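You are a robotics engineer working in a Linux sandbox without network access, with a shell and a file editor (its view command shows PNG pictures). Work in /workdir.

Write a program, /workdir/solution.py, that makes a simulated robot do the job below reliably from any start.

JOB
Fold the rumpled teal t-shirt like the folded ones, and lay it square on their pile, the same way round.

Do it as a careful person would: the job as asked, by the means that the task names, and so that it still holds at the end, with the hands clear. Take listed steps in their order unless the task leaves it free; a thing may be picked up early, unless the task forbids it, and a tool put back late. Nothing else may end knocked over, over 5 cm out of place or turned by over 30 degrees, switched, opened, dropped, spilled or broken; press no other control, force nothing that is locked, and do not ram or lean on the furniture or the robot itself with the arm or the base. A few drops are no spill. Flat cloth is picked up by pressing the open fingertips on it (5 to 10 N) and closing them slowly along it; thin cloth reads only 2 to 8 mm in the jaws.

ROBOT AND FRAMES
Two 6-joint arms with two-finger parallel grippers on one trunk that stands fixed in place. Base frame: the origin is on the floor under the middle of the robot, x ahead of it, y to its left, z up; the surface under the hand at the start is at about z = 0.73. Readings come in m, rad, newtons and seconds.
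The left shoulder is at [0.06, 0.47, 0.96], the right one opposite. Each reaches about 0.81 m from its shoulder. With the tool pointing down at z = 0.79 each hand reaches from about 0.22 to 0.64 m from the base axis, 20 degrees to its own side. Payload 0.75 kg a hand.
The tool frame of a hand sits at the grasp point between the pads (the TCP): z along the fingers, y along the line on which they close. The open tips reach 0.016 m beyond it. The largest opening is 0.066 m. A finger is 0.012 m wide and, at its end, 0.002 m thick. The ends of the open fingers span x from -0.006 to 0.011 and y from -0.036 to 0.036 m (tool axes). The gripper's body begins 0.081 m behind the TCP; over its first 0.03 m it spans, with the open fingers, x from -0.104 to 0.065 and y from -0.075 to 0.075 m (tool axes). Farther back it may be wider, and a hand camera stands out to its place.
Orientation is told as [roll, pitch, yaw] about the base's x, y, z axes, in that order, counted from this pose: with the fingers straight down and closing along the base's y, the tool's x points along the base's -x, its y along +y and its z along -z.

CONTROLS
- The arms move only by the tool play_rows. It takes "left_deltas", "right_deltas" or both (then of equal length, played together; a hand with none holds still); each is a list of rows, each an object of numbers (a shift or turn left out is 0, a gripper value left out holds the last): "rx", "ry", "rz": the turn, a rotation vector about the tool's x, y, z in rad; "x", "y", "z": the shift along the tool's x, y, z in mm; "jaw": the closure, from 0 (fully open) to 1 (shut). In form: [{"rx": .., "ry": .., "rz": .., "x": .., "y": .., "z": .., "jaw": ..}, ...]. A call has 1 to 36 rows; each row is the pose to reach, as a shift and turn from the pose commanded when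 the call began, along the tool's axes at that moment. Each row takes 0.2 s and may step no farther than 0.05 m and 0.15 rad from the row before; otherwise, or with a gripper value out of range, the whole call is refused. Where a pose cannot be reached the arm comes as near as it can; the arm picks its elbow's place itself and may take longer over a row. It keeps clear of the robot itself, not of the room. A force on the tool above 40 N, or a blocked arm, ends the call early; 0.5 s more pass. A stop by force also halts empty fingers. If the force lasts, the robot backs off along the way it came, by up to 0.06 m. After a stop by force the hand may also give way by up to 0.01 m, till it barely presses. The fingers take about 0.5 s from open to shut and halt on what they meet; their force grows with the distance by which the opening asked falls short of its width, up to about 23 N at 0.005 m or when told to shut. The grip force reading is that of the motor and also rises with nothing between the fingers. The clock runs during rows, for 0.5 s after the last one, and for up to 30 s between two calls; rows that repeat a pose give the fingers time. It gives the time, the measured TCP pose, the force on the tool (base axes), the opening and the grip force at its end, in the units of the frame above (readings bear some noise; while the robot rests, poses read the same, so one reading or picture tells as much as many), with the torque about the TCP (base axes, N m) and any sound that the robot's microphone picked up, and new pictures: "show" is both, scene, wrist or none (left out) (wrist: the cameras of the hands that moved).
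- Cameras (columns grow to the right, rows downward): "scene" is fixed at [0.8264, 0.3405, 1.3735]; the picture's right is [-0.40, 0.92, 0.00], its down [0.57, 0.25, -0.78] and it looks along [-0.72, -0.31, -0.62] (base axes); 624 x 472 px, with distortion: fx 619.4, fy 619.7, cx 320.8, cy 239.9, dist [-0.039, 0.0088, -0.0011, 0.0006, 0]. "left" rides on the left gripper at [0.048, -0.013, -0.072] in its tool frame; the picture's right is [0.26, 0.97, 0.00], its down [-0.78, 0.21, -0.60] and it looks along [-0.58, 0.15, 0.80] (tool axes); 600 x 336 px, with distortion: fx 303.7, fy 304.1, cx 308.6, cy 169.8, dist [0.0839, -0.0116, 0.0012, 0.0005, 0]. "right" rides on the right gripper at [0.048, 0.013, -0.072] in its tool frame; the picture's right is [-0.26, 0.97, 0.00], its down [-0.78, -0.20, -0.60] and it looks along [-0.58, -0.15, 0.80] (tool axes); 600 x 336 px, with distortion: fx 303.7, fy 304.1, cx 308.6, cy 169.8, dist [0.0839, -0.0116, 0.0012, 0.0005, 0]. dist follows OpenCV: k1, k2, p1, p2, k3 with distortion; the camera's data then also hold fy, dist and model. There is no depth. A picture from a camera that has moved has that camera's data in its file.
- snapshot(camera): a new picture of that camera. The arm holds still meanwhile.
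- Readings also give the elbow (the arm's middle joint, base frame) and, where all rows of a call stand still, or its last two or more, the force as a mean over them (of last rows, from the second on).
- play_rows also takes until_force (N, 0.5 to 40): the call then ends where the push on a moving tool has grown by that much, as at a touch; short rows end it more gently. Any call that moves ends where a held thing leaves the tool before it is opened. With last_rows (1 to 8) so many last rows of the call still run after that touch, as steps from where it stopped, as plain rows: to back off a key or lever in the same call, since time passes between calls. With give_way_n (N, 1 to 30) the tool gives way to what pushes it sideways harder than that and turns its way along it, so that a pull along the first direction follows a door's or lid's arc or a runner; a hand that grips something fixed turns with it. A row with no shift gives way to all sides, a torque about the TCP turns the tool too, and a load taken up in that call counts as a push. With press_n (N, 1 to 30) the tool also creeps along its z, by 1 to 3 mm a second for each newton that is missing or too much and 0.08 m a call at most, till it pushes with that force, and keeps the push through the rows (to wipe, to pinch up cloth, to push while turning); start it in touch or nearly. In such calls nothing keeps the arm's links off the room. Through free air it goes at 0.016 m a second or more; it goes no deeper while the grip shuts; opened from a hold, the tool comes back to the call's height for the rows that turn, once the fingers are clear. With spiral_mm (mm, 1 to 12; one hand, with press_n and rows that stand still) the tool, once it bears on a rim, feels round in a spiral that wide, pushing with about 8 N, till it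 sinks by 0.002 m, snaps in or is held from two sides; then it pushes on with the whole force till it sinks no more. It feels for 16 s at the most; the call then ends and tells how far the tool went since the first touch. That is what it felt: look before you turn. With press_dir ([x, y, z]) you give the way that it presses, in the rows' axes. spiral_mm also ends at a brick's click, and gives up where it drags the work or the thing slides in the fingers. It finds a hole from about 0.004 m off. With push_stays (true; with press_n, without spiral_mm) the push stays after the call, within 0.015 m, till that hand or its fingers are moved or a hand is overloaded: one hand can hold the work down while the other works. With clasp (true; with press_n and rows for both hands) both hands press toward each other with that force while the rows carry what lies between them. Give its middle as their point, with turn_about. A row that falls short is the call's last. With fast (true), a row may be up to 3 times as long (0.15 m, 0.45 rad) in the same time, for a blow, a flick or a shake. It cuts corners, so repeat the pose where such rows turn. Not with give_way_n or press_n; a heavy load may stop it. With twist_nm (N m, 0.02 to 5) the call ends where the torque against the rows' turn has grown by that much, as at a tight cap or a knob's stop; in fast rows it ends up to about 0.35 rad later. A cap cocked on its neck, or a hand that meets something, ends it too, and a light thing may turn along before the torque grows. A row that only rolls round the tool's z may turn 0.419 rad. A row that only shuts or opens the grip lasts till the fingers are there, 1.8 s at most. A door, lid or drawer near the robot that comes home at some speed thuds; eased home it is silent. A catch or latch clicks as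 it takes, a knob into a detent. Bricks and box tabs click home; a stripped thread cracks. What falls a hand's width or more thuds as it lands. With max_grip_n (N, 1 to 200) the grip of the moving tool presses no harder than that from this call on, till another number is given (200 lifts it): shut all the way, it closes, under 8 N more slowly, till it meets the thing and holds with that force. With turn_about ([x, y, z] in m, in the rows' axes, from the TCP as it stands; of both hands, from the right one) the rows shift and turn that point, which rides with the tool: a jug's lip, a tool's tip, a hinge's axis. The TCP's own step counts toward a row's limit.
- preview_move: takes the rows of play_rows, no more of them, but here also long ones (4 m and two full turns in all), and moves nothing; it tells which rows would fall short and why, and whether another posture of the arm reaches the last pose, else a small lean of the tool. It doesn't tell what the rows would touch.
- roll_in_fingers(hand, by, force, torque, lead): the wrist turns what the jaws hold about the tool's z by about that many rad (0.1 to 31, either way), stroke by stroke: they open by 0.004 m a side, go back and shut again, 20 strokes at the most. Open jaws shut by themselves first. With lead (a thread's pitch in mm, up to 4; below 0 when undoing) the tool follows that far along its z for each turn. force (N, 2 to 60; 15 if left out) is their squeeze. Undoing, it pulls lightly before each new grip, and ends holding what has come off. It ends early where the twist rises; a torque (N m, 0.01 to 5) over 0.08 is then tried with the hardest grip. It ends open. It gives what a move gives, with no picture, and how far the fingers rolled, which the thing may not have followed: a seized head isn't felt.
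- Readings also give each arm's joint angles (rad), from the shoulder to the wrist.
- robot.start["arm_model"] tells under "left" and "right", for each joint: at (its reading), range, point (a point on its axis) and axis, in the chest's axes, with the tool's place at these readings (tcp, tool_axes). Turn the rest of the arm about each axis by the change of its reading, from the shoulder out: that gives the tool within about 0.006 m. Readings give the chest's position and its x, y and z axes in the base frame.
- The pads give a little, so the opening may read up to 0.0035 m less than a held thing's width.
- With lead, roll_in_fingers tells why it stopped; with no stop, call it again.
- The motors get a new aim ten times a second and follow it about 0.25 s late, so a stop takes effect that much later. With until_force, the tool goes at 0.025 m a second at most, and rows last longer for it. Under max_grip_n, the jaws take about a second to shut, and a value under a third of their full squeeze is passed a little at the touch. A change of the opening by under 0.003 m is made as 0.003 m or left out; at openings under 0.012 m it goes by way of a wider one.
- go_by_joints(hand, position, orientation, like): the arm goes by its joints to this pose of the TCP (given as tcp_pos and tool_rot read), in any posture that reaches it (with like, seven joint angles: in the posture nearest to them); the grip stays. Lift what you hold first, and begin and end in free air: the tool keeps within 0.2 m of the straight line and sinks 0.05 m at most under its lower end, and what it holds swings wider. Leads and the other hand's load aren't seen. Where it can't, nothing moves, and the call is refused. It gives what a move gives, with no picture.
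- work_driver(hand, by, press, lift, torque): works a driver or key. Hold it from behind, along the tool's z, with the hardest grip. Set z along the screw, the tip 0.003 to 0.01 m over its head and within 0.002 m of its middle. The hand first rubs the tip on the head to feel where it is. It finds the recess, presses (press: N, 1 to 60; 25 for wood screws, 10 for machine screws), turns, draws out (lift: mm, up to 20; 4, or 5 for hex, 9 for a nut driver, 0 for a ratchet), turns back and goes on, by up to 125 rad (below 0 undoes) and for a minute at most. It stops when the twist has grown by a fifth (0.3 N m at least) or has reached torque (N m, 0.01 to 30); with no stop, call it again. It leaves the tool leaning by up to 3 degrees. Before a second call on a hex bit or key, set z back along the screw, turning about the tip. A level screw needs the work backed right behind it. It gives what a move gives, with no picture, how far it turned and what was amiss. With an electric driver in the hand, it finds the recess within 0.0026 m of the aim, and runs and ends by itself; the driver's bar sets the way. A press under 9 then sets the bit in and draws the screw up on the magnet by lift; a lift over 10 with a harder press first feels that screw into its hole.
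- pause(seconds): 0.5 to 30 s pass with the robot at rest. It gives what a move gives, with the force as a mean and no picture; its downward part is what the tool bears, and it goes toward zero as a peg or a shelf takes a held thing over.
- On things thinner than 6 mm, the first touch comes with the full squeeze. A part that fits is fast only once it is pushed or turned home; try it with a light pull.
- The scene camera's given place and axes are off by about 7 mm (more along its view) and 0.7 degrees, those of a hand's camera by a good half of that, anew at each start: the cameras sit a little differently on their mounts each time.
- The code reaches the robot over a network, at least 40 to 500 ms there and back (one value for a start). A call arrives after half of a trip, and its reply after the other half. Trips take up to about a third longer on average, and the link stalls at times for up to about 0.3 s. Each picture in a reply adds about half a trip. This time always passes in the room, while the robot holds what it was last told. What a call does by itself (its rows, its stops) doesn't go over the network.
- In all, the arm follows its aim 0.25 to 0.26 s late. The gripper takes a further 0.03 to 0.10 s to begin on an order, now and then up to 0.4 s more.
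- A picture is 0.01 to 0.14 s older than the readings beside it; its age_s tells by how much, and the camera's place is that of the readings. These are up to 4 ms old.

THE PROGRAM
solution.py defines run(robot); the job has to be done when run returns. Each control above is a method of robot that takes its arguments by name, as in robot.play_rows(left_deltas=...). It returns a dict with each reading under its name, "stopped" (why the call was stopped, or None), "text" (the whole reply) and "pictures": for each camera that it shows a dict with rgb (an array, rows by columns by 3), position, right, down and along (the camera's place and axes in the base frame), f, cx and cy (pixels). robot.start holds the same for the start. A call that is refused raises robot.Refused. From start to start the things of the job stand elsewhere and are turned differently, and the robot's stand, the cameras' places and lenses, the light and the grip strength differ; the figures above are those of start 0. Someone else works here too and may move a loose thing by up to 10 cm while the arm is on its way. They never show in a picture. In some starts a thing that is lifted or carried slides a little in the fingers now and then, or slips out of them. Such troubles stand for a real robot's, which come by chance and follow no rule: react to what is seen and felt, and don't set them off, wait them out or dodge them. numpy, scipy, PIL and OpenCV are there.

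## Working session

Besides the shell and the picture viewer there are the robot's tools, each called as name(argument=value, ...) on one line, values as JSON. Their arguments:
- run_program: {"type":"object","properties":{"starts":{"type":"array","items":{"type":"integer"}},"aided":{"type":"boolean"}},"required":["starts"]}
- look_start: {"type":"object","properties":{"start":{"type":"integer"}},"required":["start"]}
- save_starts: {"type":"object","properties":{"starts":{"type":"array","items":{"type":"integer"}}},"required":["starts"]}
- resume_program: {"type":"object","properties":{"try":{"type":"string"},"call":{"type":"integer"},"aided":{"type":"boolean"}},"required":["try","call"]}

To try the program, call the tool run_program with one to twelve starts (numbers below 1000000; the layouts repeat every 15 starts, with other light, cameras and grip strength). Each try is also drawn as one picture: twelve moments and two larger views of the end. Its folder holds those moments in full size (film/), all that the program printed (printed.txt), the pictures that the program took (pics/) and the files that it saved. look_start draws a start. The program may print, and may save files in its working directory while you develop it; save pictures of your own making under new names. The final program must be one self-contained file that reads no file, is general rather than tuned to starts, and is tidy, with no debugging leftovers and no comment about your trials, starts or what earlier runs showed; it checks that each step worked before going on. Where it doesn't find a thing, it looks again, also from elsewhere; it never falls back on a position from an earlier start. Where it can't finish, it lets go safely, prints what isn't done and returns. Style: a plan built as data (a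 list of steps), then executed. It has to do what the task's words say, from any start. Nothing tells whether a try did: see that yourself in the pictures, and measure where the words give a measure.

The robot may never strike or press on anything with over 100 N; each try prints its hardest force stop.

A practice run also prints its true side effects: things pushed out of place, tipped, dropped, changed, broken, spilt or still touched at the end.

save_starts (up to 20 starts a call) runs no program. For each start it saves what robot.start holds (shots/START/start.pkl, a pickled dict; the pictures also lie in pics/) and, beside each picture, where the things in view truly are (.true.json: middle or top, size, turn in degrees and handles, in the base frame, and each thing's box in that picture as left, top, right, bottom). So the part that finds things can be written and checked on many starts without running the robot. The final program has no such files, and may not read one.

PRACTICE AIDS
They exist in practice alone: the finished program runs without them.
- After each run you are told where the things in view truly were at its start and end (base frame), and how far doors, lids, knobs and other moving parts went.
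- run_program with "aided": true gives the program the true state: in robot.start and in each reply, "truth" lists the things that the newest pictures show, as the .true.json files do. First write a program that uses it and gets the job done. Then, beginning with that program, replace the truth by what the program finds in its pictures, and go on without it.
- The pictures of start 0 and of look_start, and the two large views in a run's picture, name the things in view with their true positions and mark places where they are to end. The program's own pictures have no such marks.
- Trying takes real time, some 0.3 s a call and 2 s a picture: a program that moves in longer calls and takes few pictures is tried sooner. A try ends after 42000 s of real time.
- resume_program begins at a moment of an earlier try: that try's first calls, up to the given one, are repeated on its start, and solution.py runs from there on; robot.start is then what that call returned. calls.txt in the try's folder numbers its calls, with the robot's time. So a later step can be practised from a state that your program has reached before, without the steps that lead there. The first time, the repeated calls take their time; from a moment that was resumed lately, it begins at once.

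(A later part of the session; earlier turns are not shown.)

```bash
cd /workdir; sed -n 420,570p src/p5_job.py
```

```text
                move = plan_move(self.arms, lifting(pinch, holds[0], STACK.clear), holds)
                afterwards = effort(self.arms, self.tuck_holds(self.pile, -side, hand, pinch.span)[::-1])
                moves.append(move._replace(cost=move.cost + afterwards + crossing(pinch)))
        self.perform(cheapest(moves), FOLD_GRIP)
        self.on_pile = True

    def tuck(self):
        """Lift the side that hangs over the pile's edge by its fold line and lay it down folded under."""
        pile, side, moves = self.pile, self.loose_side(), []
        offset = min(self.fold_line, self.pinch_line - side * ((self.cloth.emblem - pile.middle) / pile.collar).imag)
        for hand, pinch in zip((-1, 1), pinches(*self.cloth.ends(pile.collar, side * offset, END_INSET), pile.top)):
            holds = self.tuck_holds(pile, side, hand, pinch.span, ((pinch.middle - pile.middle) / pile.collar).real)
            moves.append(plan_move(self.arms, lifting(pinch, holds[0], TUCK.clear), holds))
        self.perform(cheapest(moves), FOLD_GRIP)

    # -------------------------------------------------------- steps with the pile

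    @cached_property
    def stations(self):
        """Places on the table at which both hands can fold a shirt onto the pile, the nearest first, and their stack_efforts."""
        home = self.home
        shifts = np.add.outer(np.linspace(-0.16, 0.1, 14), 1j * np.linspace(-0.5, 0.5, 51)).ravel()
        shifts = home.collar * shifts[np.abs(shifts.real) <= 0.5 * np.abs(shifts.imag)]
        margins = ROOM_GRID.sample(self.table, corners_of(home)[:, None] + shifts)
        overhang = excess((0.02 - margins) / 0.005).sum(0)
        near = np.argsort(overhang + stretch(self.arms, [Hold(home.middle + shifts, home.top, 1j)]))[:200]
        shifts, overhang = shifts[near], overhang[near]
        costs = {key: cost + overhang for key, cost in self.stack_efforts(home._replace(middle=home.middle + shifts)).items()}
        best = np.argsort(np.min(list(costs.values()), 0) + 250 * np.abs(shifts))[:40]
        return home._replace(middle=home.middle + shifts[best]), {key: cost[best] for key, cost in costs.items()}

    def lane(self, goal):
        """The places that the pile passes on its way to a goal."""
        return [goal._replace(middle=middle) for middle in np.linspace(self.pile.middle, goal.middle, 6)]

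    def station(self):
        """Where the pile had best be drawn for the halved shirt; None if it is about as good where it lies."""
        goals, costs = self.stations
        efforts = self.onward(self.half.place, goals, costs)
        goal = goals._replace(middle=goals.middle[efforts.argmin()])
        here = self.onward(self.half.place, self.pile, self.stack_efforts(self.pile)).min()
        return goal if here > efforts.min() + 3 and abs(goal.middle - self.pile.middle) > 0.015 else None

    def slide_pile(self, goal, pull):
        """Move the pile a stretch toward a goal: pull the board by a fingertip on its rim, or push it by its edge.

        The spot that is touched is the one that also turns the board the way the goal lies.
        """
        body, pile, sign = self.body, self.pile, -1 if pull else 1
        shift = goal.middle - pile.middle
        shift /= np.ceil(abs(shift) / LONGEST_SLIDE)
        side = max((1j, -1j, 1, -1), key=lambda side: (-sign * shift / pile.collar / side).real)
        half = (pile.length if side.real else pile.width) / 2 + (BOARD_RIM / 2 if pull else BOARD_RIM)
        spots = side * (half + 1j * np.linspace(-0.07, 0.07, 29))
        slant = np.clip(np.angle(goal.collar / pile.collar), -abs(shift), abs(shift))
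        ways = shift + spots * pile.collar * (np.exp(1j * slant) - 1)
        best = np.argmin(np.abs(np.angle(-sign * spots * pile.collar / ways) * (np.exp(sign * np.abs(ways) / SLEW) - 1) - slant))
        touch, outward = pile.middle + pile.collar * spots[best], side * pile.collar
        points = [touch + (0 if pull else 0.018 * outward), touch + ways[best] + 0.012 * unit(ways[best])]
        first, last = cheapest(poking(arm, points, BOARD_Z if pull else TABLE_Z, -outward) for arm in self.arms).poses
        arm, aside = next(iter(first)), at(0.015 * outward, 0.0)
        self.travel(shifted(first, 2 * aside + 0.13 * UP), 0.0)
        if (body.move(Way(shifted(first, aside + 0.012 * UP), rows=10), Way(shifted(first, 0.5 * aside + 0.008 * UP)))
                or not arm.settle() or body.move(Way(shifted(first, 0.005 * UP)), Way(first))):
            raise Setback("the hand cannot get at the board")
        self.pile_moved = True
        body.move(Way(first, rows=4), Way(last, rows=int(abs(shift) / 0.014) + 1),
                  press_n=PULL_FORCE if pull else PUSH_FORCE, press_dir=(-arm.command.axes[2]).tolist())
        rest = {arm: arm.pose()}
        body.move(Way(shifted(rest, 0.06 * UP + (0 if pull else aside))), Way(shifted(rest, 3 * aside + 0.22 * UP)),
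                  Way(shifted(rest, 3 * aside + 0.18 * UP), rows=2))
        arm.settle()
        self.measure_pile(pile.middle + shift)

    def draw_pile(self):
        self.measure_pile(self.pile.middle)
        for _ in range(6):
            goal = self.station()
            if goal is None:
                return
            self.slide_pile(goal, pull=True)

    def return_pile(self):
        """Push the pile back, stopping a little short so that the board stays on the table."""
        goal = self.home._replace(middle=self.home.middle + 0.008 * unit(self.pile.middle - self.home.middle))
        self.measure_pile(self.pile.middle)
        for _ in range(5):
            if abs(self.pile.middle - goal.middle) > 0.018:
                self.slide_pile(goal, pull=False)


# ---------------------------------------------------------------- the plan

# A step is skipped when its result, or that of a later one, shows. It is given up for an earlier one after so many tries.
Step = namedtuple("Step", "name act done tries")

PLAN = [
    Step("bring the shirt within reach of both hands", Job.fetch, Job.is_at_hand, np.inf),
    Step("string it out if shaking did not help", Job.string_out, Job.is_at_hand, 3),
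    Step("shake it out until its hem shows", Job.shake_out, Job.shows_hem, 1),
    Step("lay it flat and face up", Job.lay_flat, Job.lies_face_up, 3),
    Step("fold it in half", Job.halve, Job.is_halved, 2),
    Step("draw the pile within reach of both hands", Job.draw_pile, Job.is_ready_to_stack, np.inf),
    Step("lay it on the pile with one side folded under", Job.stack, Job.loose_side, 3),
    Step("fold the other side under", Job.tuck, Job.is_stacked, 3),
    Step("slide the pile back to its place", Job.return_pile, Job.is_done, np.inf),
]
MOST_STEPS = 36


def execute(job, plan):
    """Look, then take the step after the furthest one whose result shows; returns the steps that are left."""
    left, tries = plan, np.zeros(len(plan))
    for _ in range(MOST_STEPS):
        number = 0
        try:
            job.look()
            ready = [0] + [k + 1 for k, step in enumerate(plan) if step.done(job)]
            left = plan[ready[-1]:]
            if not left:
                break
            number = max((k for k in ready if tries[k] < plan[k].tries), default=0)
            print(plan[number].name)
            plan[number].act(job)
            tries[number] += 1
            tries[number + 1:] = 0
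        except (Setback, job.body.robot.Refused) as setback:
            print(f"  setback: {setback}")
            tries[number] += np.inf if isinstance(setback, OutOfReach) else 0.5
            job.withdraw()
    return left


def run(robot):
    job = Job(robot)
    left = execute(job, PLAN)
    try:
        if left and job.pile_moved and not job.is_pile_home():
            job.return_pile()
        job.travel({arm: posture(arm, *OVERVIEWS[-1]) for arm in job.arms}, JAW_SPAN)
    except (Setback, robot.Refused) as setback:
        print(f"  setback: {setback}")
        job.withdraw()
    print("Not done: " + "; ".join(step.name for step in left) if left else "Done: the shirt lies folded on the pile.")
```

```bash
cd /workdir; cat src/p4_plan.py
```

```text
# ---------------------------------------------------------------- choosing poses

# Postures for looking, the same for both hands but mirrored: x, y, z, yaw, pitch, roll.
OVERVIEWS = [(0.48, 0.14, 1.15, 0.6, -0.6, -0.6), (0.4, 0.3, 1.2, 0.4, -0.4, -0.4), (0.28, 0.29, 1.2, 0.7, -0.7, -0.3)]
SURVEY = [(0.3, 0.27, 1.15, 1.8, -0.8, -0.5), (0.53, 0.24, 1.05, 1.8, -0.8, 0.5), (0.38, 0.15, 1.25, 0.8, -0.5, -0.6),
          *OVERVIEWS, (0.41, 0.13, 0.98, -0.5, -0.4, -0.6), (0.5, 0.2, 0.98, -1.0, -0.3, 0.5),
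          (0.57, 0.25, 0.98, -2.3, -0.1, 0.4), (0.54, 0.13, 0.98, -2.7, -0.2, 0.3), (0.54, 0.29, 0.98, -2.6, 0.1, 0.0),
          (0.37, 0.13, 1.25, -2.7, -0.9, 0.5), (0.29, 0.22, 1.15, 2.4, -0.8, -0.6)]


def posture(arm, x, y, z, yaw, pitch, roll):
    return Pose(np.array([x, y * arm.side, z]), tool_axes(yaw * arm.side, pitch, roll * arm.side))


def vantage(sample, points, z, earlier):
    """A pose from which the camera of a sample view sees these points whole, sharply and from a new side."""
    arm, random = sample.arm, np.random.default_rng(len(earlier))
    yaw, pitch, roll, distance, across, down = random.uniform(
        (-np.pi, -1.0, -0.7, 0.25, -0.25, -0.25), (np.pi, 0.6, 0.7, 0.6, 0.25, 0.05), (30000, 6)).T
    axes = tool_axes(yaw, pitch, roll)
    camera = axes @ sample.mount.axes
    sight = np.einsum("nij,nj->ni", camera, at(across + 1j * down, 1.0))
    origin = at(points.mean(), z) - distance[:, None] * sight
    position = origin - axes @ sample.mount.position
    free = np.pad(~arm.fingers[1:-1, 1:-1], 1).astype(np.uint8)
    margin = cv2.remap(cv2.distanceTransform(free, cv2.DIST_L2, 3),
                       sample.pixels_of((at(points, z) - origin[:, None]) @ camera), None, cv2.INTER_NEAREST)
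    slant = flat(sight) / -sight[:, 2]
    cost = (arm.strain(position, axes, 0.88) + excess((0.97 - position[:, 2]) / 0.02) + excess((position[:, 0] - 0.72) / 0.03)
            + excess(-position[:, 1] * arm.side / 0.03) + excess((18 - margin) / 6).sum(1)
            + 5 * distance + np.abs(slant) ** 2 + 0.03 * ((arm.solve(position, axes)[0] - arm.angles) ** 2).sum(1))
    for view in earlier:
        ray = at(points.mean(), z) - view.camera().position
        cost += 4 * np.exp(-np.abs(slant - flat(ray) / -ray[2]) ** 2 / 0.4 ** 2)
    return Pose(position[cost.argmin()], axes[cost.argmin()])


# Fingertips with cloth between them: their middle and height, the line from the right hand to the left,
# how far apart they are, and how far the fingers had best lean ahead, square to that line.
Hold = namedtuple("Hold", "middle z line span lean", defaults=(0.0, 0.0))


def tip_of(arm, hold):
    return at(hold.middle + arm.side * hold.line * hold.span / 2, hold.z)


def pinches(first, second, z=TABLE_Z):
    """The two ways of taking a pair of points, one with each hand."""
    return [Hold((first + second) / 2, z, sign * unit(first - second), np.abs(first - second)) for sign in (1, -1)]


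class Leans:
    """Attitudes that a hand may take on a line of cloth, and how awkward it is to pinch in each.

    The fingers close across the line, and in the pinch their tips are level. `care` tells how much twisting
    the cloth matters, `stride` how far a joint may turn from one hold to the next.
    """

    def __init__(self, yaws, pitches, rolls, care, stride):
        self.care, self.stride = care, stride
        yaw, pitch, roll = (part.ravel() for part in np.meshgrid(yaws, pitches, rolls))
        self.axes = tool_axes(yaw, pitch, roll)
        self.ahead = np.arctan2(-self.axes[:, 1, 2], -self.axes[:, 2, 2])
        self.awkward = care * yaw ** 2 + pitch ** 2 + excess((np.abs(pitch) - 0.6) / 0.1)
        self.pinching = np.flatnonzero(np.isclose(roll, 0) & (np.abs(pitch) < 0.8) & (care * yaw ** 2 < 2.5))


def fan(most, count):
    return np.linspace(-most, most, count)


ROUGH = Leans([0.0], fan(0.9, 13), fan(1.4, 9), 6, 3.0)
WRY = Leans(fan(0.6, 5), fan(0.75, 11), [0.0], 6, 3.0)
FINE = Leans(fan(0.9, 13), fan(0.9, 13), fan(1.5, 21), 6, 1.2)
LOOSE = Leans(fan(1.5, 13), fan(0.9, 13), fan(1.5, 11), 0.4, 1.5)
ALOFT = Leans(fan(0.3, 3), fan(0.75, 7), fan(1.2, 9), 6, 3.0)


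def crowding(arm, hold, axes):
    """Grows from 0 as the gripper's body nears the plane halfway to the other hand."""
    span = np.asarray(hold.span)[..., None]
    inward = -arm.side * flat(gripper_body(-FINGERTIP * axes[..., 2], axes)) / np.asarray(hold.line)[..., None, None]
    return (span > 0) * excess((inward.real.max(-1) + 0.014 - span / 2) / 0.005)


def route(arm, holds, leans):
    """How hard it is to pinch at the first hold and go through the others, and the hand's axes at each.

    The fields of the holds may be arrays, to weigh many moves at once.
    """
    totals, attitudes, pinching = [], [], leans.pinching
    twist = leans.care * (1 - leans.axes[pinching, 0] @ leans.axes[:, 0].T)
    for facing in (1, -1):
        total, chosen, angles = 0, [], []
        for hold in holds:
            axes = ((tool_axes(np.angle(facing * hold.line)) @ FINGERS_DOWN)[..., None, :, :]
                    @ (leans.axes if chosen else leans.axes[pinching]))
            tip = tip_of(arm, hold)[..., None, :]
            cost = 3 * arm.strain(tip - FINGERTIP * axes[..., 2], axes) + 3 * crowding(arm, hold, axes)
            if chosen:
                cost = (cost + 0.25 * (facing * leans.ahead - np.asarray(hold.lean)[..., None]) ** 2)[..., None, :] + twist
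                axes = np.take_along_axis(axes, cost.argmin(-1)[..., None, None], -3)
                total = total + cost.min(-1)
            else:
                total = cost + leans.awkward[pinching]
            chosen.append(axes)
            angles.append(arm.solve(tip - FINGERTIP * axes[..., 2], axes)[0])
        totals.append(total + 10 * excess(np.abs(np.diff(angles, axis=0)) - leans.stride).sum((0, -1)))
        attitudes.append(np.stack(chosen, -3))
    totals, attitudes = np.concatenate(totals, -1), np.concatenate(attitudes, -4)
    return totals.min(-1), np.take_along_axis(attitudes, totals.argmin(-1)[..., None, None, None, None], -4)[..., 0, :, :, :]


def crossing(hold):
    """Grows from 0 as the hands cross over."""
    return excess((-hold.line.imag - 0.2) / 0.15)


def effort(arms, holds, leans=ROUGH):
    """A rough measure of how hard these moves are."""
    return sum(route(arm, holds, leans)[0] for arm in arms) + (len(arms) > 1) * crossing(holds[0])


def stretch(arms, holds):
    """A still rougher measure: it grows from 0 as the holds get too far from the shoulders."""
    return sum(excess((np.linalg.norm(tip_of(arm, hold) - arm.shoulder, axis=-1) - 0.72) / 0.03) for hold in holds for arm in arms)


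def gap(poses):
    """The least distance between the middle lines of the two arms."""
    lines = []
    for arm, pose in poses.items():
        joints = arm.links(arm.solve(*pose)[0])[0]
        lines.append(np.r_[np.linspace(joints[2], joints[4], 7), np.linspace(joints[4], pose.position, 5)])
    return np.linalg.norm(lines[0][:, None] - lines[1], axis=-1).min() if len(lines) > 1 else np.inf


# The poses of the hands at each hold, and the number of the hold at which the cloth hangs before it is laid down.
Move = namedtuple("Move", "cost holds poses hang")


def plan_move(arms, lift, lay, leans=FINE):
    holds = lift + lay
    cost, poses = 0, [{} for _ in holds]
    for arm in arms:
        own, attitudes = route(arm, holds, leans)
        for hold, axes, stop in zip(holds, attitudes, poses):
            stop[arm] = Pose(tip_of(arm, hold) - FINGERTIP * axes[:, 2], axes)
        cost += own
    return Move(cost + sum(excess((0.135 - gap(stop)) / 0.01) for stop in poses), holds, poses, len(lift))


def swing_between(first, last):
    """The angle from one line of the hands to another, the way round that does not cross the arms."""
    return np.angle(last / 1j) - np.angle(first / 1j)


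def lifting(pinch, hang, clear):
    """Holds that take the cloth from the pinch straight up by `clear` and then round to where it hangs."""
    swing = swing_between(pinch.line, hang.line)
    count = max(3, int(np.ceil(abs(swing) / 0.45)))
    return [pinch] + [Hold(pinch.middle + share * (hang.middle - pinch.middle),
                           pinch.z + max(np.sqrt(share) * (hang.z - pinch.z), clear), pinch.line * np.exp(1j * share * swing),
                           pinch.span + share * (hang.span - pinch.span), share * hang.lean)
                      for share in np.arange(count) / count]


# How cloth is laid down by dragging it: the span of the hands; their way, as distance still to go and
# height; the outline that the cloth will have, as distance behind the hands + i * place along their line;
# and how far it is first lifted straight up.
Drape = namedtuple("Drape", "span way outline clear", defaults=(0.06,))


def drape_holds(drape, middle, line, trail, floor=TABLE_Z):
    return [Hold(middle - 1j * line * trail * behind, floor + height, line, drape.span, 0.5 * trail)
            for behind, height in drape.way]


def cramp(room, points):
    """Grows from 0 as cloth at these points nears the bounds of the room."""
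    margin = ROOM_GRID.sample(room, points)
    return (excess((0.015 - margin) / 0.012) + 0.15 * excess(1 - margin / 0.06)).sum(0)


def plan_drape(arms, room, pinch, drape, trail, afterwards, leans=FINE):
    """The best move that takes the cloth at the pinch and lays it down again within the room.

    The cloth comes to lie ahead of the hands' line if `trail` is 1 and behind it if -1. `afterwards` tells how
    hard the next step would be, given a function that places points of the drape's outline on the table.
    """
    middles = ROOM_GRID.points[::4, ::4][room[::4, ::4] > 0]
    middles, lines = (part.ravel() for part in np.meshgrid(middles, 1j * np.exp(1j * np.radians(np.arange(-96, 97, 6)))))

    def place(local):
        return middles + lines * (local.imag - 1j * trail * local.real)

    cost = cramp(room, place(drape.outline[:, None])) + 0.3 * swing_between(pinch.line, lines) ** 2
    far = stretch(arms, drape_holds(drape, middles, lines, trail))
    best = np.argsort(cost + far)[:3000]
    middles, lines, cost, far = middles[best], lines[best], cost[best], far[best]
    cost = cost + afterwards(place)
    best = np.argsort(cost + far)[:500]
    middles, lines, cost = middles[best], lines[best], cost[best]
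    holds = drape_holds(drape, middles, lines, trail)
    rough = cost + effort(arms, [holds[-1] if leans is LOOSE else pinch._replace(line=pinch.line + 0 * lines)] + holds,
                          ROUGH)
    moves = []
    for k in np.argsort(rough)[:8]:
        holds = drape_holds(drape, middles[k], lines[k], trail)
        move = plan_move(arms, lifting(pinch, holds[0], drape.clear), holds, leans)
        moves.append(move._replace(cost=move.cost + cost[k]))
    return min(moves, key=lambda move: move.cost)


def poking(arm, points, z, inward):
    """A move in one attitude that sets the end of the shut fingers on each point; they lean toward `inward`."""
    axes = tool_axes(*(part.ravel() for part in np.meshgrid(
        np.linspace(-np.pi, np.pi, 48, endpoint=False), np.linspace(-1.1, 1.1, 23), np.linspace(-1.1, 1.1, 23))))
    ends = np.array([(-0.006, 0.0, FINGERTIP), (0.011, 0.0, FINGERTIP)]) @ np.swapaxes(axes, -1, -2)
    end = np.take_along_axis(ends, ends[..., 2].argmin(-1)[:, None, None], 1)[:, 0]
    lean = (flat(axes[..., 2]) / inward).real / -axes[:, 2, 2]
    way = at(np.linspace(points[0], points[-1], 4), z)[:, None] - end
    angles = arm.solve(way, axes)[0]
    cost = (arm.strain(way, axes).sum(0) + excess((0.45 - lean) / 0.05) + 3 * (1 + axes[:, 2, 2])
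            + 0.5 * (flat(axes[..., 0]) / inward).real ** 2 + 0.02 * ((angles[0] - arm.angles) ** 2).sum(1)
            + 10 * excess(np.abs(np.diff(angles, axis=0)) - 1).sum((0, 2)))
    best = cost.argmin()
    return Move(cost[best], points, [{arm: Pose(at(point, z) - end[best], axes[best])} for point in points], 0)
```

```bash
cd /workdir; cat src/p1_arm.py
```

```text
"""Fold the teal t-shirt like the ones on the pile and lay it square on top of them.

The arms are first calibrated against the grain of the table. The shirt is shaken out, laid flat by
its hem and halved; its sides are folded under as it is laid on the pile. That takes both hands, so
the pile is drawn within their reach on its board and slid back afterwards. After every step the
robot looks at the shirt and goes on from the furthest step of PLAN whose result it sees.

Points on the table are complex numbers x + iy in the base frame; a direction is one of length 1.
"""
from collections import namedtuple
from functools import cached_property

import cv2
import numpy as np
from scipy.spatial.transform import Rotation

TABLE_Z = 0.73
UP = np.array([0.0, 0.0, 1.0])


class Setback(Exception):
    """A step did not work out."""


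class OutOfReach(Setback):
    """A step cannot be done where the shirt lies now."""


# ---------------------------------------------------------------- geometry

def at(point, z):
    point = np.asarray(point)
    return np.stack(np.broadcast_arrays(point.real, point.imag, z), -1).astype(float)


def flat(position):
    return position[..., 0] + 1j * position[..., 1]


def unit(vector):
    return vector / np.abs(vector)


def turn(vector):
    return Rotation.from_rotvec(vector).as_matrix()


def turn_between(first, second):
    """The rotation vector, in the axes of `first`, that leads to `second`."""
    return Rotation.from_matrix(first.T @ second).as_rotvec()


def excess(value):
    return np.maximum(value, 0.0) ** 2


FINGERS_DOWN = np.diag([-1.0, 1.0, -1.0])


def tool_axes(yaw, pitch=0.0, roll=0.0):
    """The hand's camera faces `yaw`; the fingers lean ahead by `pitch` and to the left by `roll`."""
    angles = np.stack(np.broadcast_arrays(yaw, -np.asarray(pitch), roll), -1)
    matrices = Rotation.from_euler("ZYX", angles.reshape(-1, 3)).as_matrix()
    return matrices.reshape(angles.shape[:-1] + (3, 3)) @ FINGERS_DOWN


# ---------------------------------------------------------------- arms

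ELBOW = np.array([0.0596, 0.0, 0.3])
UPPER_ARM, ELBOW_OFFSET = np.linalg.norm(ELBOW), np.arctan2(ELBOW[0], ELBOW[2])
FOREARM, HAND, FINGERTIP, JAW_SPAN = 0.3, 0.2, 0.016, 0.066
WRIST_REACH, FULL_STRETCH = 0.58, 0.598
STAND_FRONT, STAND_TOP = 0.175, 0.85
GRIPPER_BODY = np.array([(x, side * y, z) for side in (1, -1) for x, y, z in (
    (0.068, 0.03, -0.081), (0.03, 0.075, -0.081), (-0.03, 0.075, -0.081), (-0.104, 0.03, -0.081),
    (-0.118, 0.02, -0.12), (0.07, 0.02, -0.12), (0.0, 0.055, -0.04), (0.0, 0.04, -HAND))])
# Expected size of an arm's errors: joint offsets, shift and tilt of its base, shift and turn of its camera.
ERROR_SIZES = np.array([0.01, 0.01, 0.012, 0.04, 0.04, 0.07] + [0.004, 0.004, 0.012, 0.004, 0.004]
                       + [0.004] * 3 + [0.007] * 3)
ARM_ERRORS = 11

Pose = namedtuple("Pose", "position axes")


class Wall(namedtuple("Wall", "point outward")):
    """An edge of the table beyond which other furniture may stand."""

    def beyond(self, points):
        return ((points - self.point) / self.outward).real


def gripper_body(position, axes):
    return position[..., None, :] + GRIPPER_BODY @ np.swapaxes(axes, -1, -2)


class Arm:
    """Kinematics of one arm, and the difference between where it reads and where it truly is."""

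    def __init__(self, name, side):
        self.name, self.side = name, side
        self.shoulder = np.array([0.06, 0.47 * side, 0.96])
        self.errors = np.zeros(len(ERROR_SIZES))
        self.opening, self.walls = JAW_SPAN, []
        self.read = self.angles = self.width = self.command = self.goal = self.trim = self.fingers = None

    def take_reading(self, reply):
        axes = Rotation.from_euler("xyz", reply[f"{self.name}_tool_rot"]).as_matrix() @ FINGERS_DOWN
        self.read = Pose(np.array(reply[f"{self.name}_tcp_pos"]), axes)
        self.angles = np.delete(reply[f"{self.name}_joint angles"], 2)
        self.angles[[0, 3, 5]] *= -self.side
        self.width = reply[f"{self.name}_gripper_width"]

    def stay(self):
        """Take the place where the hand has come to rest as the one commanded."""
        self.command, self.goal, self.trim = self.read, self.pose(), np.zeros(3)

    def settle(self):
        """From now on make up for how far the hand rests from its goal; False if that is too far."""
        miss = self.goal.position - self.pose().position
        close = np.linalg.norm(miss) < 0.035
        self.trim = self.trim + close * miss
        return close

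    def links(self, angles):
        """A point on each joint's axis, that axis, and the pose of the tool."""
        position, axes, points, hinges = self.shoulder, np.eye(3), [], []
        for angle, hinge, link in zip(angles, np.eye(3)[[2, 1, 1, 2, 1, 2]],
                                      (0 * UP, ELBOW, FOREARM * UP, 0 * UP, 0 * UP, HAND * UP)):
            points.append(position)
            hinges.append(axes @ hinge)
            axes = axes @ turn(angle * hinge)
            position = position + axes @ link
        return np.array(points), np.array(hinges), Pose(position, axes)

    def solve(self, position, axes):
        """Joint angles for any number of poses, and the distance of the wrist from the shoulder."""
        wrist = position - HAND * axes[..., 2] - self.shoulder
        distance = np.linalg.norm(wrist, axis=-1)
        swing = np.angle(flat(wrist))
        bend = np.arccos(np.clip((distance ** 2 - UPPER_ARM ** 2 - FOREARM ** 2) / (2 * UPPER_ARM * FOREARM), -1, 1))
        lean = np.arctan2(np.abs(flat(wrist)), wrist[..., 2]) - np.angle(UPPER_ARM + FOREARM * np.exp(1j * bend))
        out = np.exp(1j * swing)
        forearm = np.stack([at(out * np.cos(lean + bend), -np.sin(lean + bend)), at(1j * out, 0.0),
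                            at(out * np.sin(lean + bend), np.cos(lean + bend))], -2)
        hand = forearm @ axes
        return np.stack([swing, lean - ELBOW_OFFSET, bend + ELBOW_OFFSET,
                         np.arctan2(hand[..., 1, 2], hand[..., 0, 2]), np.arccos(np.clip(hand[..., 2, 2], -1, 1)),
                         np.arctan2(hand[..., 2, 1], -hand[..., 2, 0])], -1), distance

    def strain(self, position, axes, floor=TABLE_Z):
        """Grows from 0 as a pose nears the arm's limits or the gripper nears the floor, the stand or a wall."""
        angles, distance = self.solve(position, axes)
        body = gripper_body(position, axes)
        off_stand = np.minimum(np.maximum(body[..., 0] - STAND_FRONT, body[..., 2] - STAND_TOP).min(-1),
                               np.maximum(position[..., 0] - STAND_FRONT - 0.01, position[..., 2] - STAND_TOP))
        berth = np.interp(body[..., 2], (0.97, 1.0, 1.15, 1.25), (0.065, 0.0, 0.0, -0.3))
        walls = sum(excess((berth + wall.beyond(flat(body))).max(-1) / 0.012) for wall in self.walls)
        return (walls + excess((distance - WRIST_REACH) / 0.015) + excess((np.abs(angles[..., 0]) - 1.6) / 0.2)
                + excess((angles[..., 1] - 1.12) / 0.07)
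                + excess((angles[..., 2] - 2.9) / 0.12) + excess((np.abs(angles[..., 3]) - 2.0) / 0.4)
                + excess((angles[..., 4] - 2.0) / 0.12) + excess((0.45 - angles[..., 4]) / 0.2)
                + excess((np.abs(angles[..., 5]) - 2.8) / 0.15)
                + excess((floor + 0.03 - body[..., 2].min(-1)) / 0.012) + excess((0.037 - off_stand) / 0.01))

    def error_slope(self, angles, point):
        """How each of the errors shifts and turns something that rides on the hand at this point."""
        points, hinges, tool = self.links(angles)
        eye, zero = np.eye(3), np.zeros((3, 3))
        tilt = np.cross(eye[:2], point - at(0.4, TABLE_Z)).T
        return np.block([[np.cross(hinges, point - points).T, eye, tilt, tool.axes, zero],
                         [hinges.T, zero, eye[:, :2], zero, tool.axes]])

    def corrected(self, pose, angles, sign):
        twist = sign * self.error_slope(angles, pose.position)[:, :ARM_ERRORS] @ self.errors[:ARM_ERRORS]
        return Pose(pose.position + twist[:3], turn(twist[3:]) @ pose.axes)

    def pose(self):
        """Where the tool truly is."""
        return self.corrected(self.read, self.angles, 1)

    def aim(self, pose):
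        """The pose to command so that the tool truly comes to this one, as far as the arm is long enough."""
        position, axes = self.corrected(pose, self.solve(*pose)[0], -1)
        wrist = position + self.trim - HAND * axes[:, 2] - self.shoulder
        return Pose(position + self.trim - wrist * max(1 - FULL_STRETCH / np.linalg.norm(wrist), 0.0), axes)


# ---------------------------------------------------------------- motion

ROW_SHIFT, ROW_TURN, ROWS_PER_CALL, FAST_PACE = 0.045, 0.135, 36, 3

# Where the hands go next ({arm: Pose}), how wide they open on the way, and in how many rows at least.
Way = namedtuple("Way", "poses opening rows", defaults=(None, 1))


def rows_needed(first, second):
    return max(np.linalg.norm(second.position - first.position) / ROW_SHIFT,
               np.linalg.norm(turn_between(first.axes, second.axes)) / ROW_TURN)


def straight(arm, start, end, share):
    return Pose(start.position + share * (end.position - start.position),
                start.axes @ turn(share * turn_between(start.axes, end.axes)))


def by_joints(arm, start, end, share):
    """Between two poses in free air; the hand does not dip on the way."""
    first, last = arm.solve(*start)[0], arm.solve(*end)[0]
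    position, axes = arm.links(first + share * (last - first))[2]
    lowest = min(start.position[2] + share * (end.position[2] - start.position[2]), 1.0)
    return Pose(position + max(lowest - position[2], 0.0) * UP, axes)


class Body:
    """Moves both arms through true poses and keeps their readings."""

    def __init__(self, robot):
        self.robot = robot
        self.arms = self.left, self.right = Arm("left", 1), Arm("right", -1)
        self.reply = robot.start
        for arm in self.arms:
            arm.take_reading(robot.start)
            arm.stay()

    def move(self, *ways, between=straight, show=None, **options):
        """Go through the ways; returns why the robot stopped early, or None."""
        arms = [arm for arm in self.arms if any(arm in way.poses for way in ways)]
        paths = {arm: [(arm.goal, arm.opening)] for arm in arms}
        pace = FAST_PACE if options.get("fast") else 1
        for way in ways:
            ends = {arm: (paths[arm][-1][0], way.poses.get(arm) or paths[arm][-1][0]) for arm in arms}
            samples = [[between(arm, *ends[arm], k / 8) for k in range(9)] for arm in arms]
            count = max(way.rows, int(np.ceil(8 / pace * max(rows_needed(*pair) for poses in samples
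                                                             for pair in zip(poses, poses[1:])))))
            for arm in arms:
                before = paths[arm][-1][1]
                after = way.opening if way.opening is not None and arm in way.poses else before
                paths[arm] += [(between(arm, *ends[arm], k / count), before + (after - before) * k / count)
                               for k in range(1, count + 1)]
        return self.play({arm: path[1:] for arm, path in paths.items()}, pace, show, **options)

    def play(self, paths, pace, show, **options):
        length = len(next(iter(paths.values())))
        for first in range(0, length, ROWS_PER_CALL):
            call = dict(options)
            if show and first + ROWS_PER_CALL >= length:
                call["show"] = show
            for arm, path in paths.items():
                call[f"{arm.name}_deltas"] = self.rows(arm, path[first:first + ROWS_PER_CALL], pace)
            self.reply = self.robot.play_rows(**call)
            for arm in self.arms:
                arm.take_reading(self.reply)
            short = [arm for arm in paths if any(key.startswith(f"{arm.name} hand out") for key in self.reply)]
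            behind = max(np.linalg.norm(arm.read.position - arm.command.position) for arm in paths) > 0.04
            stopped = self.reply["stopped"] or ("a hand fell short" if short and behind else None)
            for arm in paths if stopped else short:
                arm.stay()
            if stopped:
                return stopped
        return None

    @staticmethod
    def rows(arm, path, pace):
        origin, rows = arm.command, []
        for arm.goal, arm.opening in path:
            aim = arm.aim(arm.goal)
            arm.command = straight(arm, arm.command, aim, 1 / max(rows_needed(arm.command, aim) / (1.08 * pace), 1))
            numbers = [*1000 * origin.axes.T @ (arm.command.position - origin.position),
                       *turn_between(origin.axes, arm.command.axes), np.clip(1 - arm.opening / JAW_SPAN, 0, 1)]
            rows.append(dict(zip(("x", "y", "z", "rx", "ry", "rz", "jaw"), map(float, numbers))))
        return rows

    def views(self):
        """The hand cameras' pictures of the last reply."""
        pictures = self.reply.get("pictures") or {}
        return [View(arm, pictures[arm.name]) for arm in self.arms if arm.name in pictures]
```

```bash
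cd /workdir; cat src/p3_find.py; cat dev/x7.py dev/mk.sh dev/x9.py
```

```text
# ---------------------------------------------------------------- finding things

ROOM_GRID = Grid(0.05 - 0.9j, 1.2 + 0.7j, 0.004)
CLOTH_GRID = Grid(0.08 - 0.7j, 1.0 + 0.6j, 0.002)
CLOTH_Z = TABLE_Z + 0.005

# The small t-shirt as it lies flat.
HEM_WIDTH, SHIRT_LENGTH, NECK_TO_PRINT, NECK_DEPTH, SHOULDER_DROP = 0.318, 0.43, 0.146, 0.052, 0.02

# A folded shirt: its middle, the direction of its collar, its size and the height of its top.
Folded = namedtuple("Folded", "middle collar width length top")


def corners_of(folded):
    return folded.middle + folded.collar * (np.array([1, 1, -1, -1]) * folded.length
                                            + np.array([1j, -1j, -1j, 1j]) * folded.width) / 2


def beyond(folded, points):
    """How far these points lie outside a folded shirt's box."""
    local = (points - folded.middle) / folded.collar
    return np.maximum(np.abs(local.real) - folded.length / 2, np.abs(local.imag) - folded.width / 2)


def mosaic(views, grid, z, *kinds):
    """Blend of the views' layers on a plane, the nearest and steepest counting most; and the views per cell."""
    total, weights, count = 0, 0, 0
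    for view in views:
        seen, *layers = view.chart(grid, z, *(getattr(view, kind) for kind in kinds))
        weight = seen * (0.002 / view.footprint(grid.points)) ** 3
        total, weights, count = total + weight * np.array(layers), weights + weight, count + seen
    return (*(total / (weights + 1e-9)), count)


def find_table(views):
    """How far each cell of ROOM_GRID lies inside the table's edge.

    The table is where the views' grain agrees, and the wood of the same colour that adjoins it.
    """
    textures = np.array([grain(view)[0] for view in views])
    pairs = np.abs(textures).sum(0) ** 2 - (textures ** 2).sum(0)
    agreement = blur(textures.sum(0) ** 2 - (textures ** 2).sum(0), 6) / (blur(pairs, 6) + 1)
    sure = morph(GRAIN_GRID.sample(np.pad(agreement[2:-2, 2:-2], 2), ROOM_GRID.points) > 0.65, cv2.MORPH_OPEN, 6)
    sure = filled(outline_of(morph(sure, cv2.MORPH_ERODE, 3)), ROOM_GRID.shape)
    if sure.sum() * ROOM_GRID.cell ** 2 < 0.06:
        return None
    wood, blueness, count = mosaic(views, ROOM_GRID, TABLE_Z, "wood", "blueness")
    alike = (wood > 0.7) & (count >= 2) & (blueness < np.median(blueness[sure & (wood > 0.7)]) + 0.11)
    _, patches = cv2.connectedComponents(morph(alike | sure, cv2.MORPH_OPEN, 6).astype(np.uint8))
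    hull = cv2.convexHull(outline_of(patches == np.bincount(patches[sure]).argmax()))
    box = filled(cv2.boxPoints(cv2.minAreaRect(hull)).round().astype(np.int32)[:, None], ROOM_GRID.shape)
    return ROOM_GRID.depth(filled(hull, ROOM_GRID.shape) | morph(box, cv2.MORPH_OPEN, 28))


def far_edges(table):
    """The edges of the table that face away from the robot."""
    corners = ROOM_GRID.place_of(cv2.boxPoints(cv2.minAreaRect(outline_of(table > 0)))[:, None])
    middles = (corners + np.roll(corners, 1)) / 2
    return [Wall(point, outward) for point, outward in zip(middles, unit(middles - corners.mean())) if outward.real > 0.3]


def spot_pile(views, table):
    """Roughly where the pile's top shirt lies."""
    orange, _ = mosaic(views, ROOM_GRID, TABLE_Z + 0.04, "orange")
    contour = outline_of(morph((orange > 0.5) & (table > -0.08), cv2.MORPH_OPEN, 6))
    if contour is None or cv2.contourArea(contour) * ROOM_GRID.cell ** 2 < 0.01:
        return None
    return ROOM_GRID.points[filled(contour, ROOM_GRID.shape)].mean()


def evenly(points):
    """An outline anticlockwise, smoothed, with a point every 2 mm."""
    if np.sum(points.conj() * np.roll(points, -1)).imag < 0:
        points = points[::-1]
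    points = sum(np.roll(points, k) for k in (-1, 0, 1)) / 3
    arc = np.r_[0, np.cumsum(np.abs(np.roll(points, -1) - points))]
    return np.interp(np.arange(0, arc[-1], 0.002), arc, np.r_[points, points[:1]])


def fit_rectangle(points):
    """Middle, long direction, width and length of the box that most of an outline follows."""
    ways = np.exp(1j * np.radians(np.arange(0, 180, 0.5)))
    local = points * ways.conj()[:, None]
    low, high = (np.percentile([local.real, local.imag], share, axis=2) for share in (8, 92))
    size = high - low
    off = np.minimum(np.abs([local.real, local.imag] - low[..., None]), np.abs([local.real, local.imag] - high[..., None]))
    best = np.argmin(np.where(size[0] >= size[1], np.minimum(off.min(0) ** 2, 0.008 ** 2).sum(1), np.inf))
    return complex(*(low + high)[:, best] / 2) * ways[best], ways[best], size[1, best], size[0, best]


def find_pile(views, near):
    """The pile's top shirt, from views that see it from different sides."""
    grid = Grid(near - 0.22 - 0.22j, near + 0.22 + 0.22j, 0.002)

    def agreement(z):
        charts = [view.chart(grid, z, view.orange) for view in views]
        count, hits = sum(seen for seen, _ in charts), sum(seen * orange for seen, orange in charts)
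        return ((hits > count - 0.5) & (count >= 2)).sum() / (((hits > 0.5) & (count >= 2)).sum() + 1)

    z = max(TABLE_Z + np.arange(0.01, 0.12, 0.004), key=agreement)
    orange, shade, count = mosaic(views, grid, z, "orange", "shade")
    mask = morph(orange > 0.6, cv2.MORPH_OPEN, 2)
    contour = outline_of(mask)
    if contour is None or len(contour) < 200 or (grid.sample(count, grid.place_of(contour)) < 1).mean() > 0.03:
        return None
    outline = evenly(grid.place_of(contour))
    middle, way, width, length = fit_rectangle(outline)
    inside = morph(mask, cv2.MORPH_ERODE, 3)
    lines = np.abs(blur(shade, 0.8) - blur(shade, 2.5))
    local = (grid.points - middle) / way
    ends = [lines[inside & (np.abs(local.imag) < 0.06) & (np.abs(sign * local.real - length / 2 + 0.035) < 0.03)].mean()
            for sign in (1, -1)]
    if not (0.12 < width < length < 0.3 and max(ends) > 1.3 * min(ends)):
        return None
    way = way if ends[0] > ends[1] else -way
    along = ((outline - middle) / way).real
    return Folded(middle + way * (along.max() - length / 2) / 2, way, width, along.max() + length / 2, z + 0.011)


class Cloth:
    """The teal shirt as it lies: its outline, and the print if that shows."""

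    def __init__(self, views, z=CLOTH_Z):
        grid, self.z = CLOTH_GRID, z
        teal, yellow, shade, count = mosaic(views, grid, z, "teal", "yellow", "shade")
        body = morph(teal > 0.7, cv2.MORPH_OPEN, 1)
        emblem = (yellow > 0.5) & morph(body, cv2.MORPH_CLOSE, 22)
        contour = outline_of(morph(body | emblem | (teal + yellow > 0.7) & morph(emblem, cv2.MORPH_DILATE, 2),
                                   cv2.MORPH_CLOSE, 1))
        self.mask = filled(contour, grid.shape)
        self.area = self.mask.sum() * grid.cell ** 2
        self.whole = self.area > 0.008 and (count[morph(self.mask, cv2.MORPH_DILATE, 3)] == 0).sum() < 25
        if self.area == 0:
            return
        self.middle = grid.points[self.mask].mean()
        self.depth = grid.depth(self.mask)
        self.outline = evenly(grid.place_of(contour))
        self.plain = plain = morph(self.mask & ~morph(emblem, cv2.MORPH_DILATE, 2), cv2.MORPH_ERODE, 2)
        self.creases = plain * (blur(shade * plain, 3) / (blur(plain, 3) + 1e-3)
                                - blur(shade * plain, 0.7) / (blur(plain, 0.7) + 1e-3))
        disc = morph(emblem & self.mask, cv2.MORPH_OPEN, 8)
        self.emblem = grid.points[disc].mean() if disc.sum() * grid.cell ** 2 > 0.0012 else None

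    def inside(self, points):
        return CLOTH_GRID.sample(self.depth, points)

    def has_moved(self, views):
        """Whether these views show bare table where the cloth lay."""
        wood, yellow, _ = mosaic(views, CLOTH_GRID, self.z, "wood", "yellow")
        return morph((wood > 0.8) & (yellow < 0.2) & (self.depth > 0.01) & self.plain, cv2.MORPH_OPEN, 3).sum() > 80

    def tips(self, inset):
        """Two points just inside the ends of the cloth's longest extent."""
        spans = np.abs(self.outline[:, None] - self.outline)
        cells = CLOTH_GRID.points[self.mask]
        return [tip + inset * unit(cells[np.abs(cells - tip) < 0.04].mean() - tip)
                for tip in self.outline[list(np.unravel_index(spans.argmax(), spans.shape))]]

    def corners(self, span=15):
        """Indices of the outline's outward corners, and the angles it turns by there."""
        line = self.outline
        bend = np.angle((np.roll(line, -span) - line) / (line - np.roll(line, span)))
        peak = np.max([np.roll(bend, k) for k in range(-span // 2, span // 2 + 1)], 0)
        found = np.flatnonzero((bend == peak) & (bend > 0.7))
        return found, bend[found]

    def hem(self):
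        """The stretch of the outline, corner to corner, that is the hem; None if it does not show."""
        line, best = self.outline, (1.0, None)
        corners, _ = self.corners()
        for first in corners:
            for last in corners:
                edge = np.roll(line, -first)[:(last - first) % len(line) + 1]
                chord = edge[-1] - edge[0]
                if not -0.045 < abs(chord) - HEM_WIDTH < 0.03:
                    continue
                way = unit(chord)
                bow = np.abs(((edge - edge[0]) / way).imag).max()
                behind = edge[0] + chord * np.linspace(0.1, 0.9, 17)[:, None] + 1j * way * np.linspace(0.025, 0.12, 8)
                sides = [np.roll(line, -index)[step * 25] - line[index] for index, step in ((first, -1), (last, 1))]
                skew = max(abs(np.angle(side / (1j * way))) for side in sides)
                stitches = CLOTH_GRID.sample(self.creases, edge[10:-10, None] + 1j * way * np.arange(0.012, 0.03, 0.001))
                doubt = (((abs(chord) - HEM_WIDTH) / 0.06) ** 2 + (bow / 0.04) ** 2 + (skew / 0.9) ** 2
                         + 5 * (self.inside(behind) < 0).mean() + 0.5 * (stitches.mean(0).max() < 0.008))
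                if doubt < best[0]:
                    best = (doubt, edge)
        return best[1]

    def reach(self, points, way, limit=0.4):
        """How far the cloth goes on from each of these points in one direction."""
        steps = np.arange(0, limit, 0.001)
        outside = self.inside(np.asarray(points)[..., None] + np.asarray(way)[..., None] * steps) < 0
        return np.where(outside.any(-1), steps[outside.argmax(-1)], limit)

    def ends(self, way, offset, inset):
        """The points just inside the ends of a halved shirt, on a line beside its print, at which it has all layers."""
        start, depth = self.emblem + 1j * way * offset, self.reach(self.emblem, -way)
        below, above = self.reach(start, np.array([-way, way]))
        below = np.clip(below, depth - 0.01, depth + 0.01)
        above = min(above, NECK_TO_PRINT - SHOULDER_DROP, SHIRT_LENGTH + 0.01 - NECK_TO_PRINT - depth - below)
        return start + way * np.array([inset - below, above - inset])

    def folded(self, top):
        """The shirt's box where it lies folded with the print on top, else None."""
        middle, way, width, length = fit_rectangle(self.outline)
        if self.emblem is None or length > 0.3 or self.area < 0.8 * width * length:
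            return None
        way = max((way * 1j ** k for k in range(4)), key=lambda way: ((middle - self.emblem) / way).real)
        local = (self.outline - middle) / way
        crest, neck = np.percentile(local.real, 8), local.real[np.abs(local.imag) < 0.07].max()
        right, left = np.percentile(local.imag, (8, 92))
        return Folded(middle + way * complex(crest + neck, right + left) / 2, way, left - right, neck - crest, top)

    def neck(self, way):
        """The middle of the neck opening, from the collar's seam that curves roughly this way from the print."""
        rise, aside, tilt, curve = (part.ravel() for part in np.meshgrid(
            np.arange(-0.024, 0.017, 0.002), np.arange(-0.05, 0.0505, 0.002), np.linspace(-0.36, 0.36, 7), (13, 17, 21)))
        across, axis = np.linspace(-0.046, 0.046, 31)[:, None], way * np.exp(1j * tilt)
        lowest = self.emblem + way * (NECK_TO_PRINT - NECK_DEPTH + rise + 1j * aside)
        seam = np.clip(CLOTH_GRID.sample(self.creases, lowest + axis * (curve * across ** 2 + 1j * across)), -0.03, 0.06)
        best = np.argmax(seam.mean(0) - 3 * aside ** 2 - 0.03 * tilt ** 2)
        return lowest[best] + way * self.reach(lowest[best] + 1j * way * np.linspace(-0.065, 0.065, 27), way, 0.075).max()

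    def front(self, length):
        """The shirt's frame where it lies face up, spread out and about so long, else None."""
        if self.emblem is None:
            return None
        ways = np.exp(1j * np.radians(np.arange(0, 360, 2.0)))[:, None]
        starts = self.emblem + 1j * ways * np.linspace(-0.05, 0.05, 11)
        above, below = self.reach(starts, ways), self.reach(starts, -ways)
        misfit = np.abs(above - NECK_TO_PRINT).mean(1) + np.abs(below - length + NECK_TO_PRINT).mean(1) + 3 * below.std(1)
        if misfit.min() > 0.08:
            return None
        front = Front(self, self.neck(ways[misfit.argmin(), 0]), ways[misfit.argmin(), 0])
        return front if -0.04 < front.length - length < 0.03 and min(map(front.half_width, (1, -1))) > 0.125 else None


class Front:
    """A shirt lying face up, whole or halved. Its frame has the lower edge at 0, x toward the neck and y to the left."""

    def __init__(self, cloth, neck, way):
        across = np.linspace(-0.11, 0.11, 23)
        for _ in range(3):
            depths = NECK_TO_PRINT + cloth.reach(neck + way * (1j * across - NECK_TO_PRINT), -way)
            slant, self.length = np.polyfit(across, depths, 1)
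            way = way * unit(1 + 1j * slant)
        self.cloth, self.neck, self.way, self.bow = cloth, neck, way, np.abs(depths - self.length).max()

    def place(self, local):
        return self.neck + self.way * (local - self.length)

    def half_width(self, side):
        """How far one side lies from the neck's line, just below the sleeve."""
        rows = self.length - np.linspace(0.185, 0.21, 6)
        return np.median(self.cloth.reach(self.place(np.maximum(rows, 0.02)), side * 1j * self.way))
plain_run, plain_print = run, print
def instrument(robot):
    global PLAN, print
    def print(*a): note(*a)
    def wrap(name, before=None, after=None):
        inner = getattr(Job, name)
        def outer(job, *a, **k):
            old = robot.tag
            if before: before(job, *a, **k)
            try: return inner(job, *a, **k)
            finally:
                if after: after(job, *a, **k)
                robot.tag = old
        setattr(Job, name, outer)
    def tag(t): return lambda job, *a, **k: setattr(robot, 'tag', t)
    def looked(job):
        if job.cloth is not None: note(f'  [{len(robot.log)-1}] {(time.time()-T0)/60:.0f}min', seen(job))
        save(job, robot)
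        if time.time()-T0 > LIMIT*60: raise TimeoutError
    def made(job, r): robot.arms = job.arms; JOB.append(job); RESTORE and restore(job); SETUP(job)
    wrap('__init__', after=made); wrap('look', tag('look'), looked); wrap('survey', tag('survey'))
    wrap('measure_pile', tag('pile'), lambda job, near: job.pile and note('    pile', np.round(job.pile.middle, 3), round(np.degrees(np.angle(job.pile.collar))), rigid(robot)))
    wrap('perform', lambda job, move, *a, **k: note(f'    cost {move.cost:.1f}', np.round([move.holds[0].middle, move.holds[-1].middle], 2), np.degrees(np.angle([move.holds[0].line, move.holds[-1].line])).round()))
    wrap('pinch', after=lambda job, poses, o: note('    grip', [a.width for a in poses]))
    wrap('let_go', lambda job, arms, *a: note('    held', [a.width for a in arms]))
    wrap('pull_taut', after=lambda job, *a: note('    span', round(np.linalg.norm(np.subtract(*[a.goal.position + FINGERTIP * a.goal.axes[:, 2] for a in job.arms])), 3)))
    for step in PLAN: wrap(step.act.__name__, tag(step.act.__name__))
    PLAN = [s._replace(act=getattr(Job, s.act.__name__), name=s.act.__name__) for s in PLAN]
LIMIT = 75; JOB = []; RESTORE = True; SETUP = lambda job: None
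def run(robot):
    robot = Logged(robot); instrument(robot); vary()
    try: plain_run(robot)
    except TimeoutError: note('TIME')
    except Exception: note(traceback.format_exc()[-900:]); plain_print('CRASH')
    finally:
        save(JOB[0], robot); note(teal_truth(robot), rigid(robot))
    plain_print(' '.join(l.strip()[:12] for l in open('notes.txt') if l[0] not in ' {' or 'setback' in l))
#!/bin/bash
cd /workdir; cat src/p*.py dev/wrap.py "${@/#/dev/}" > solution.py
def run(robot):
    robot = Logged(robot); instrument(robot); job = Job(robot); inner = robot.play_rows
    def play(**k):
        if robot.tag in SCENE: k['show'] = 'both' if k.get('show') else 'scene'
        return inner(**k)
    robot.play_rows = play
    try: script(job, robot)
    except Exception: note(traceback.format_exc()[-700:])
    finally: save(job, robot); note(teal_truth(robot), rigid(robot))
    plain_print(open('notes.txt').read()[-2500:])
```

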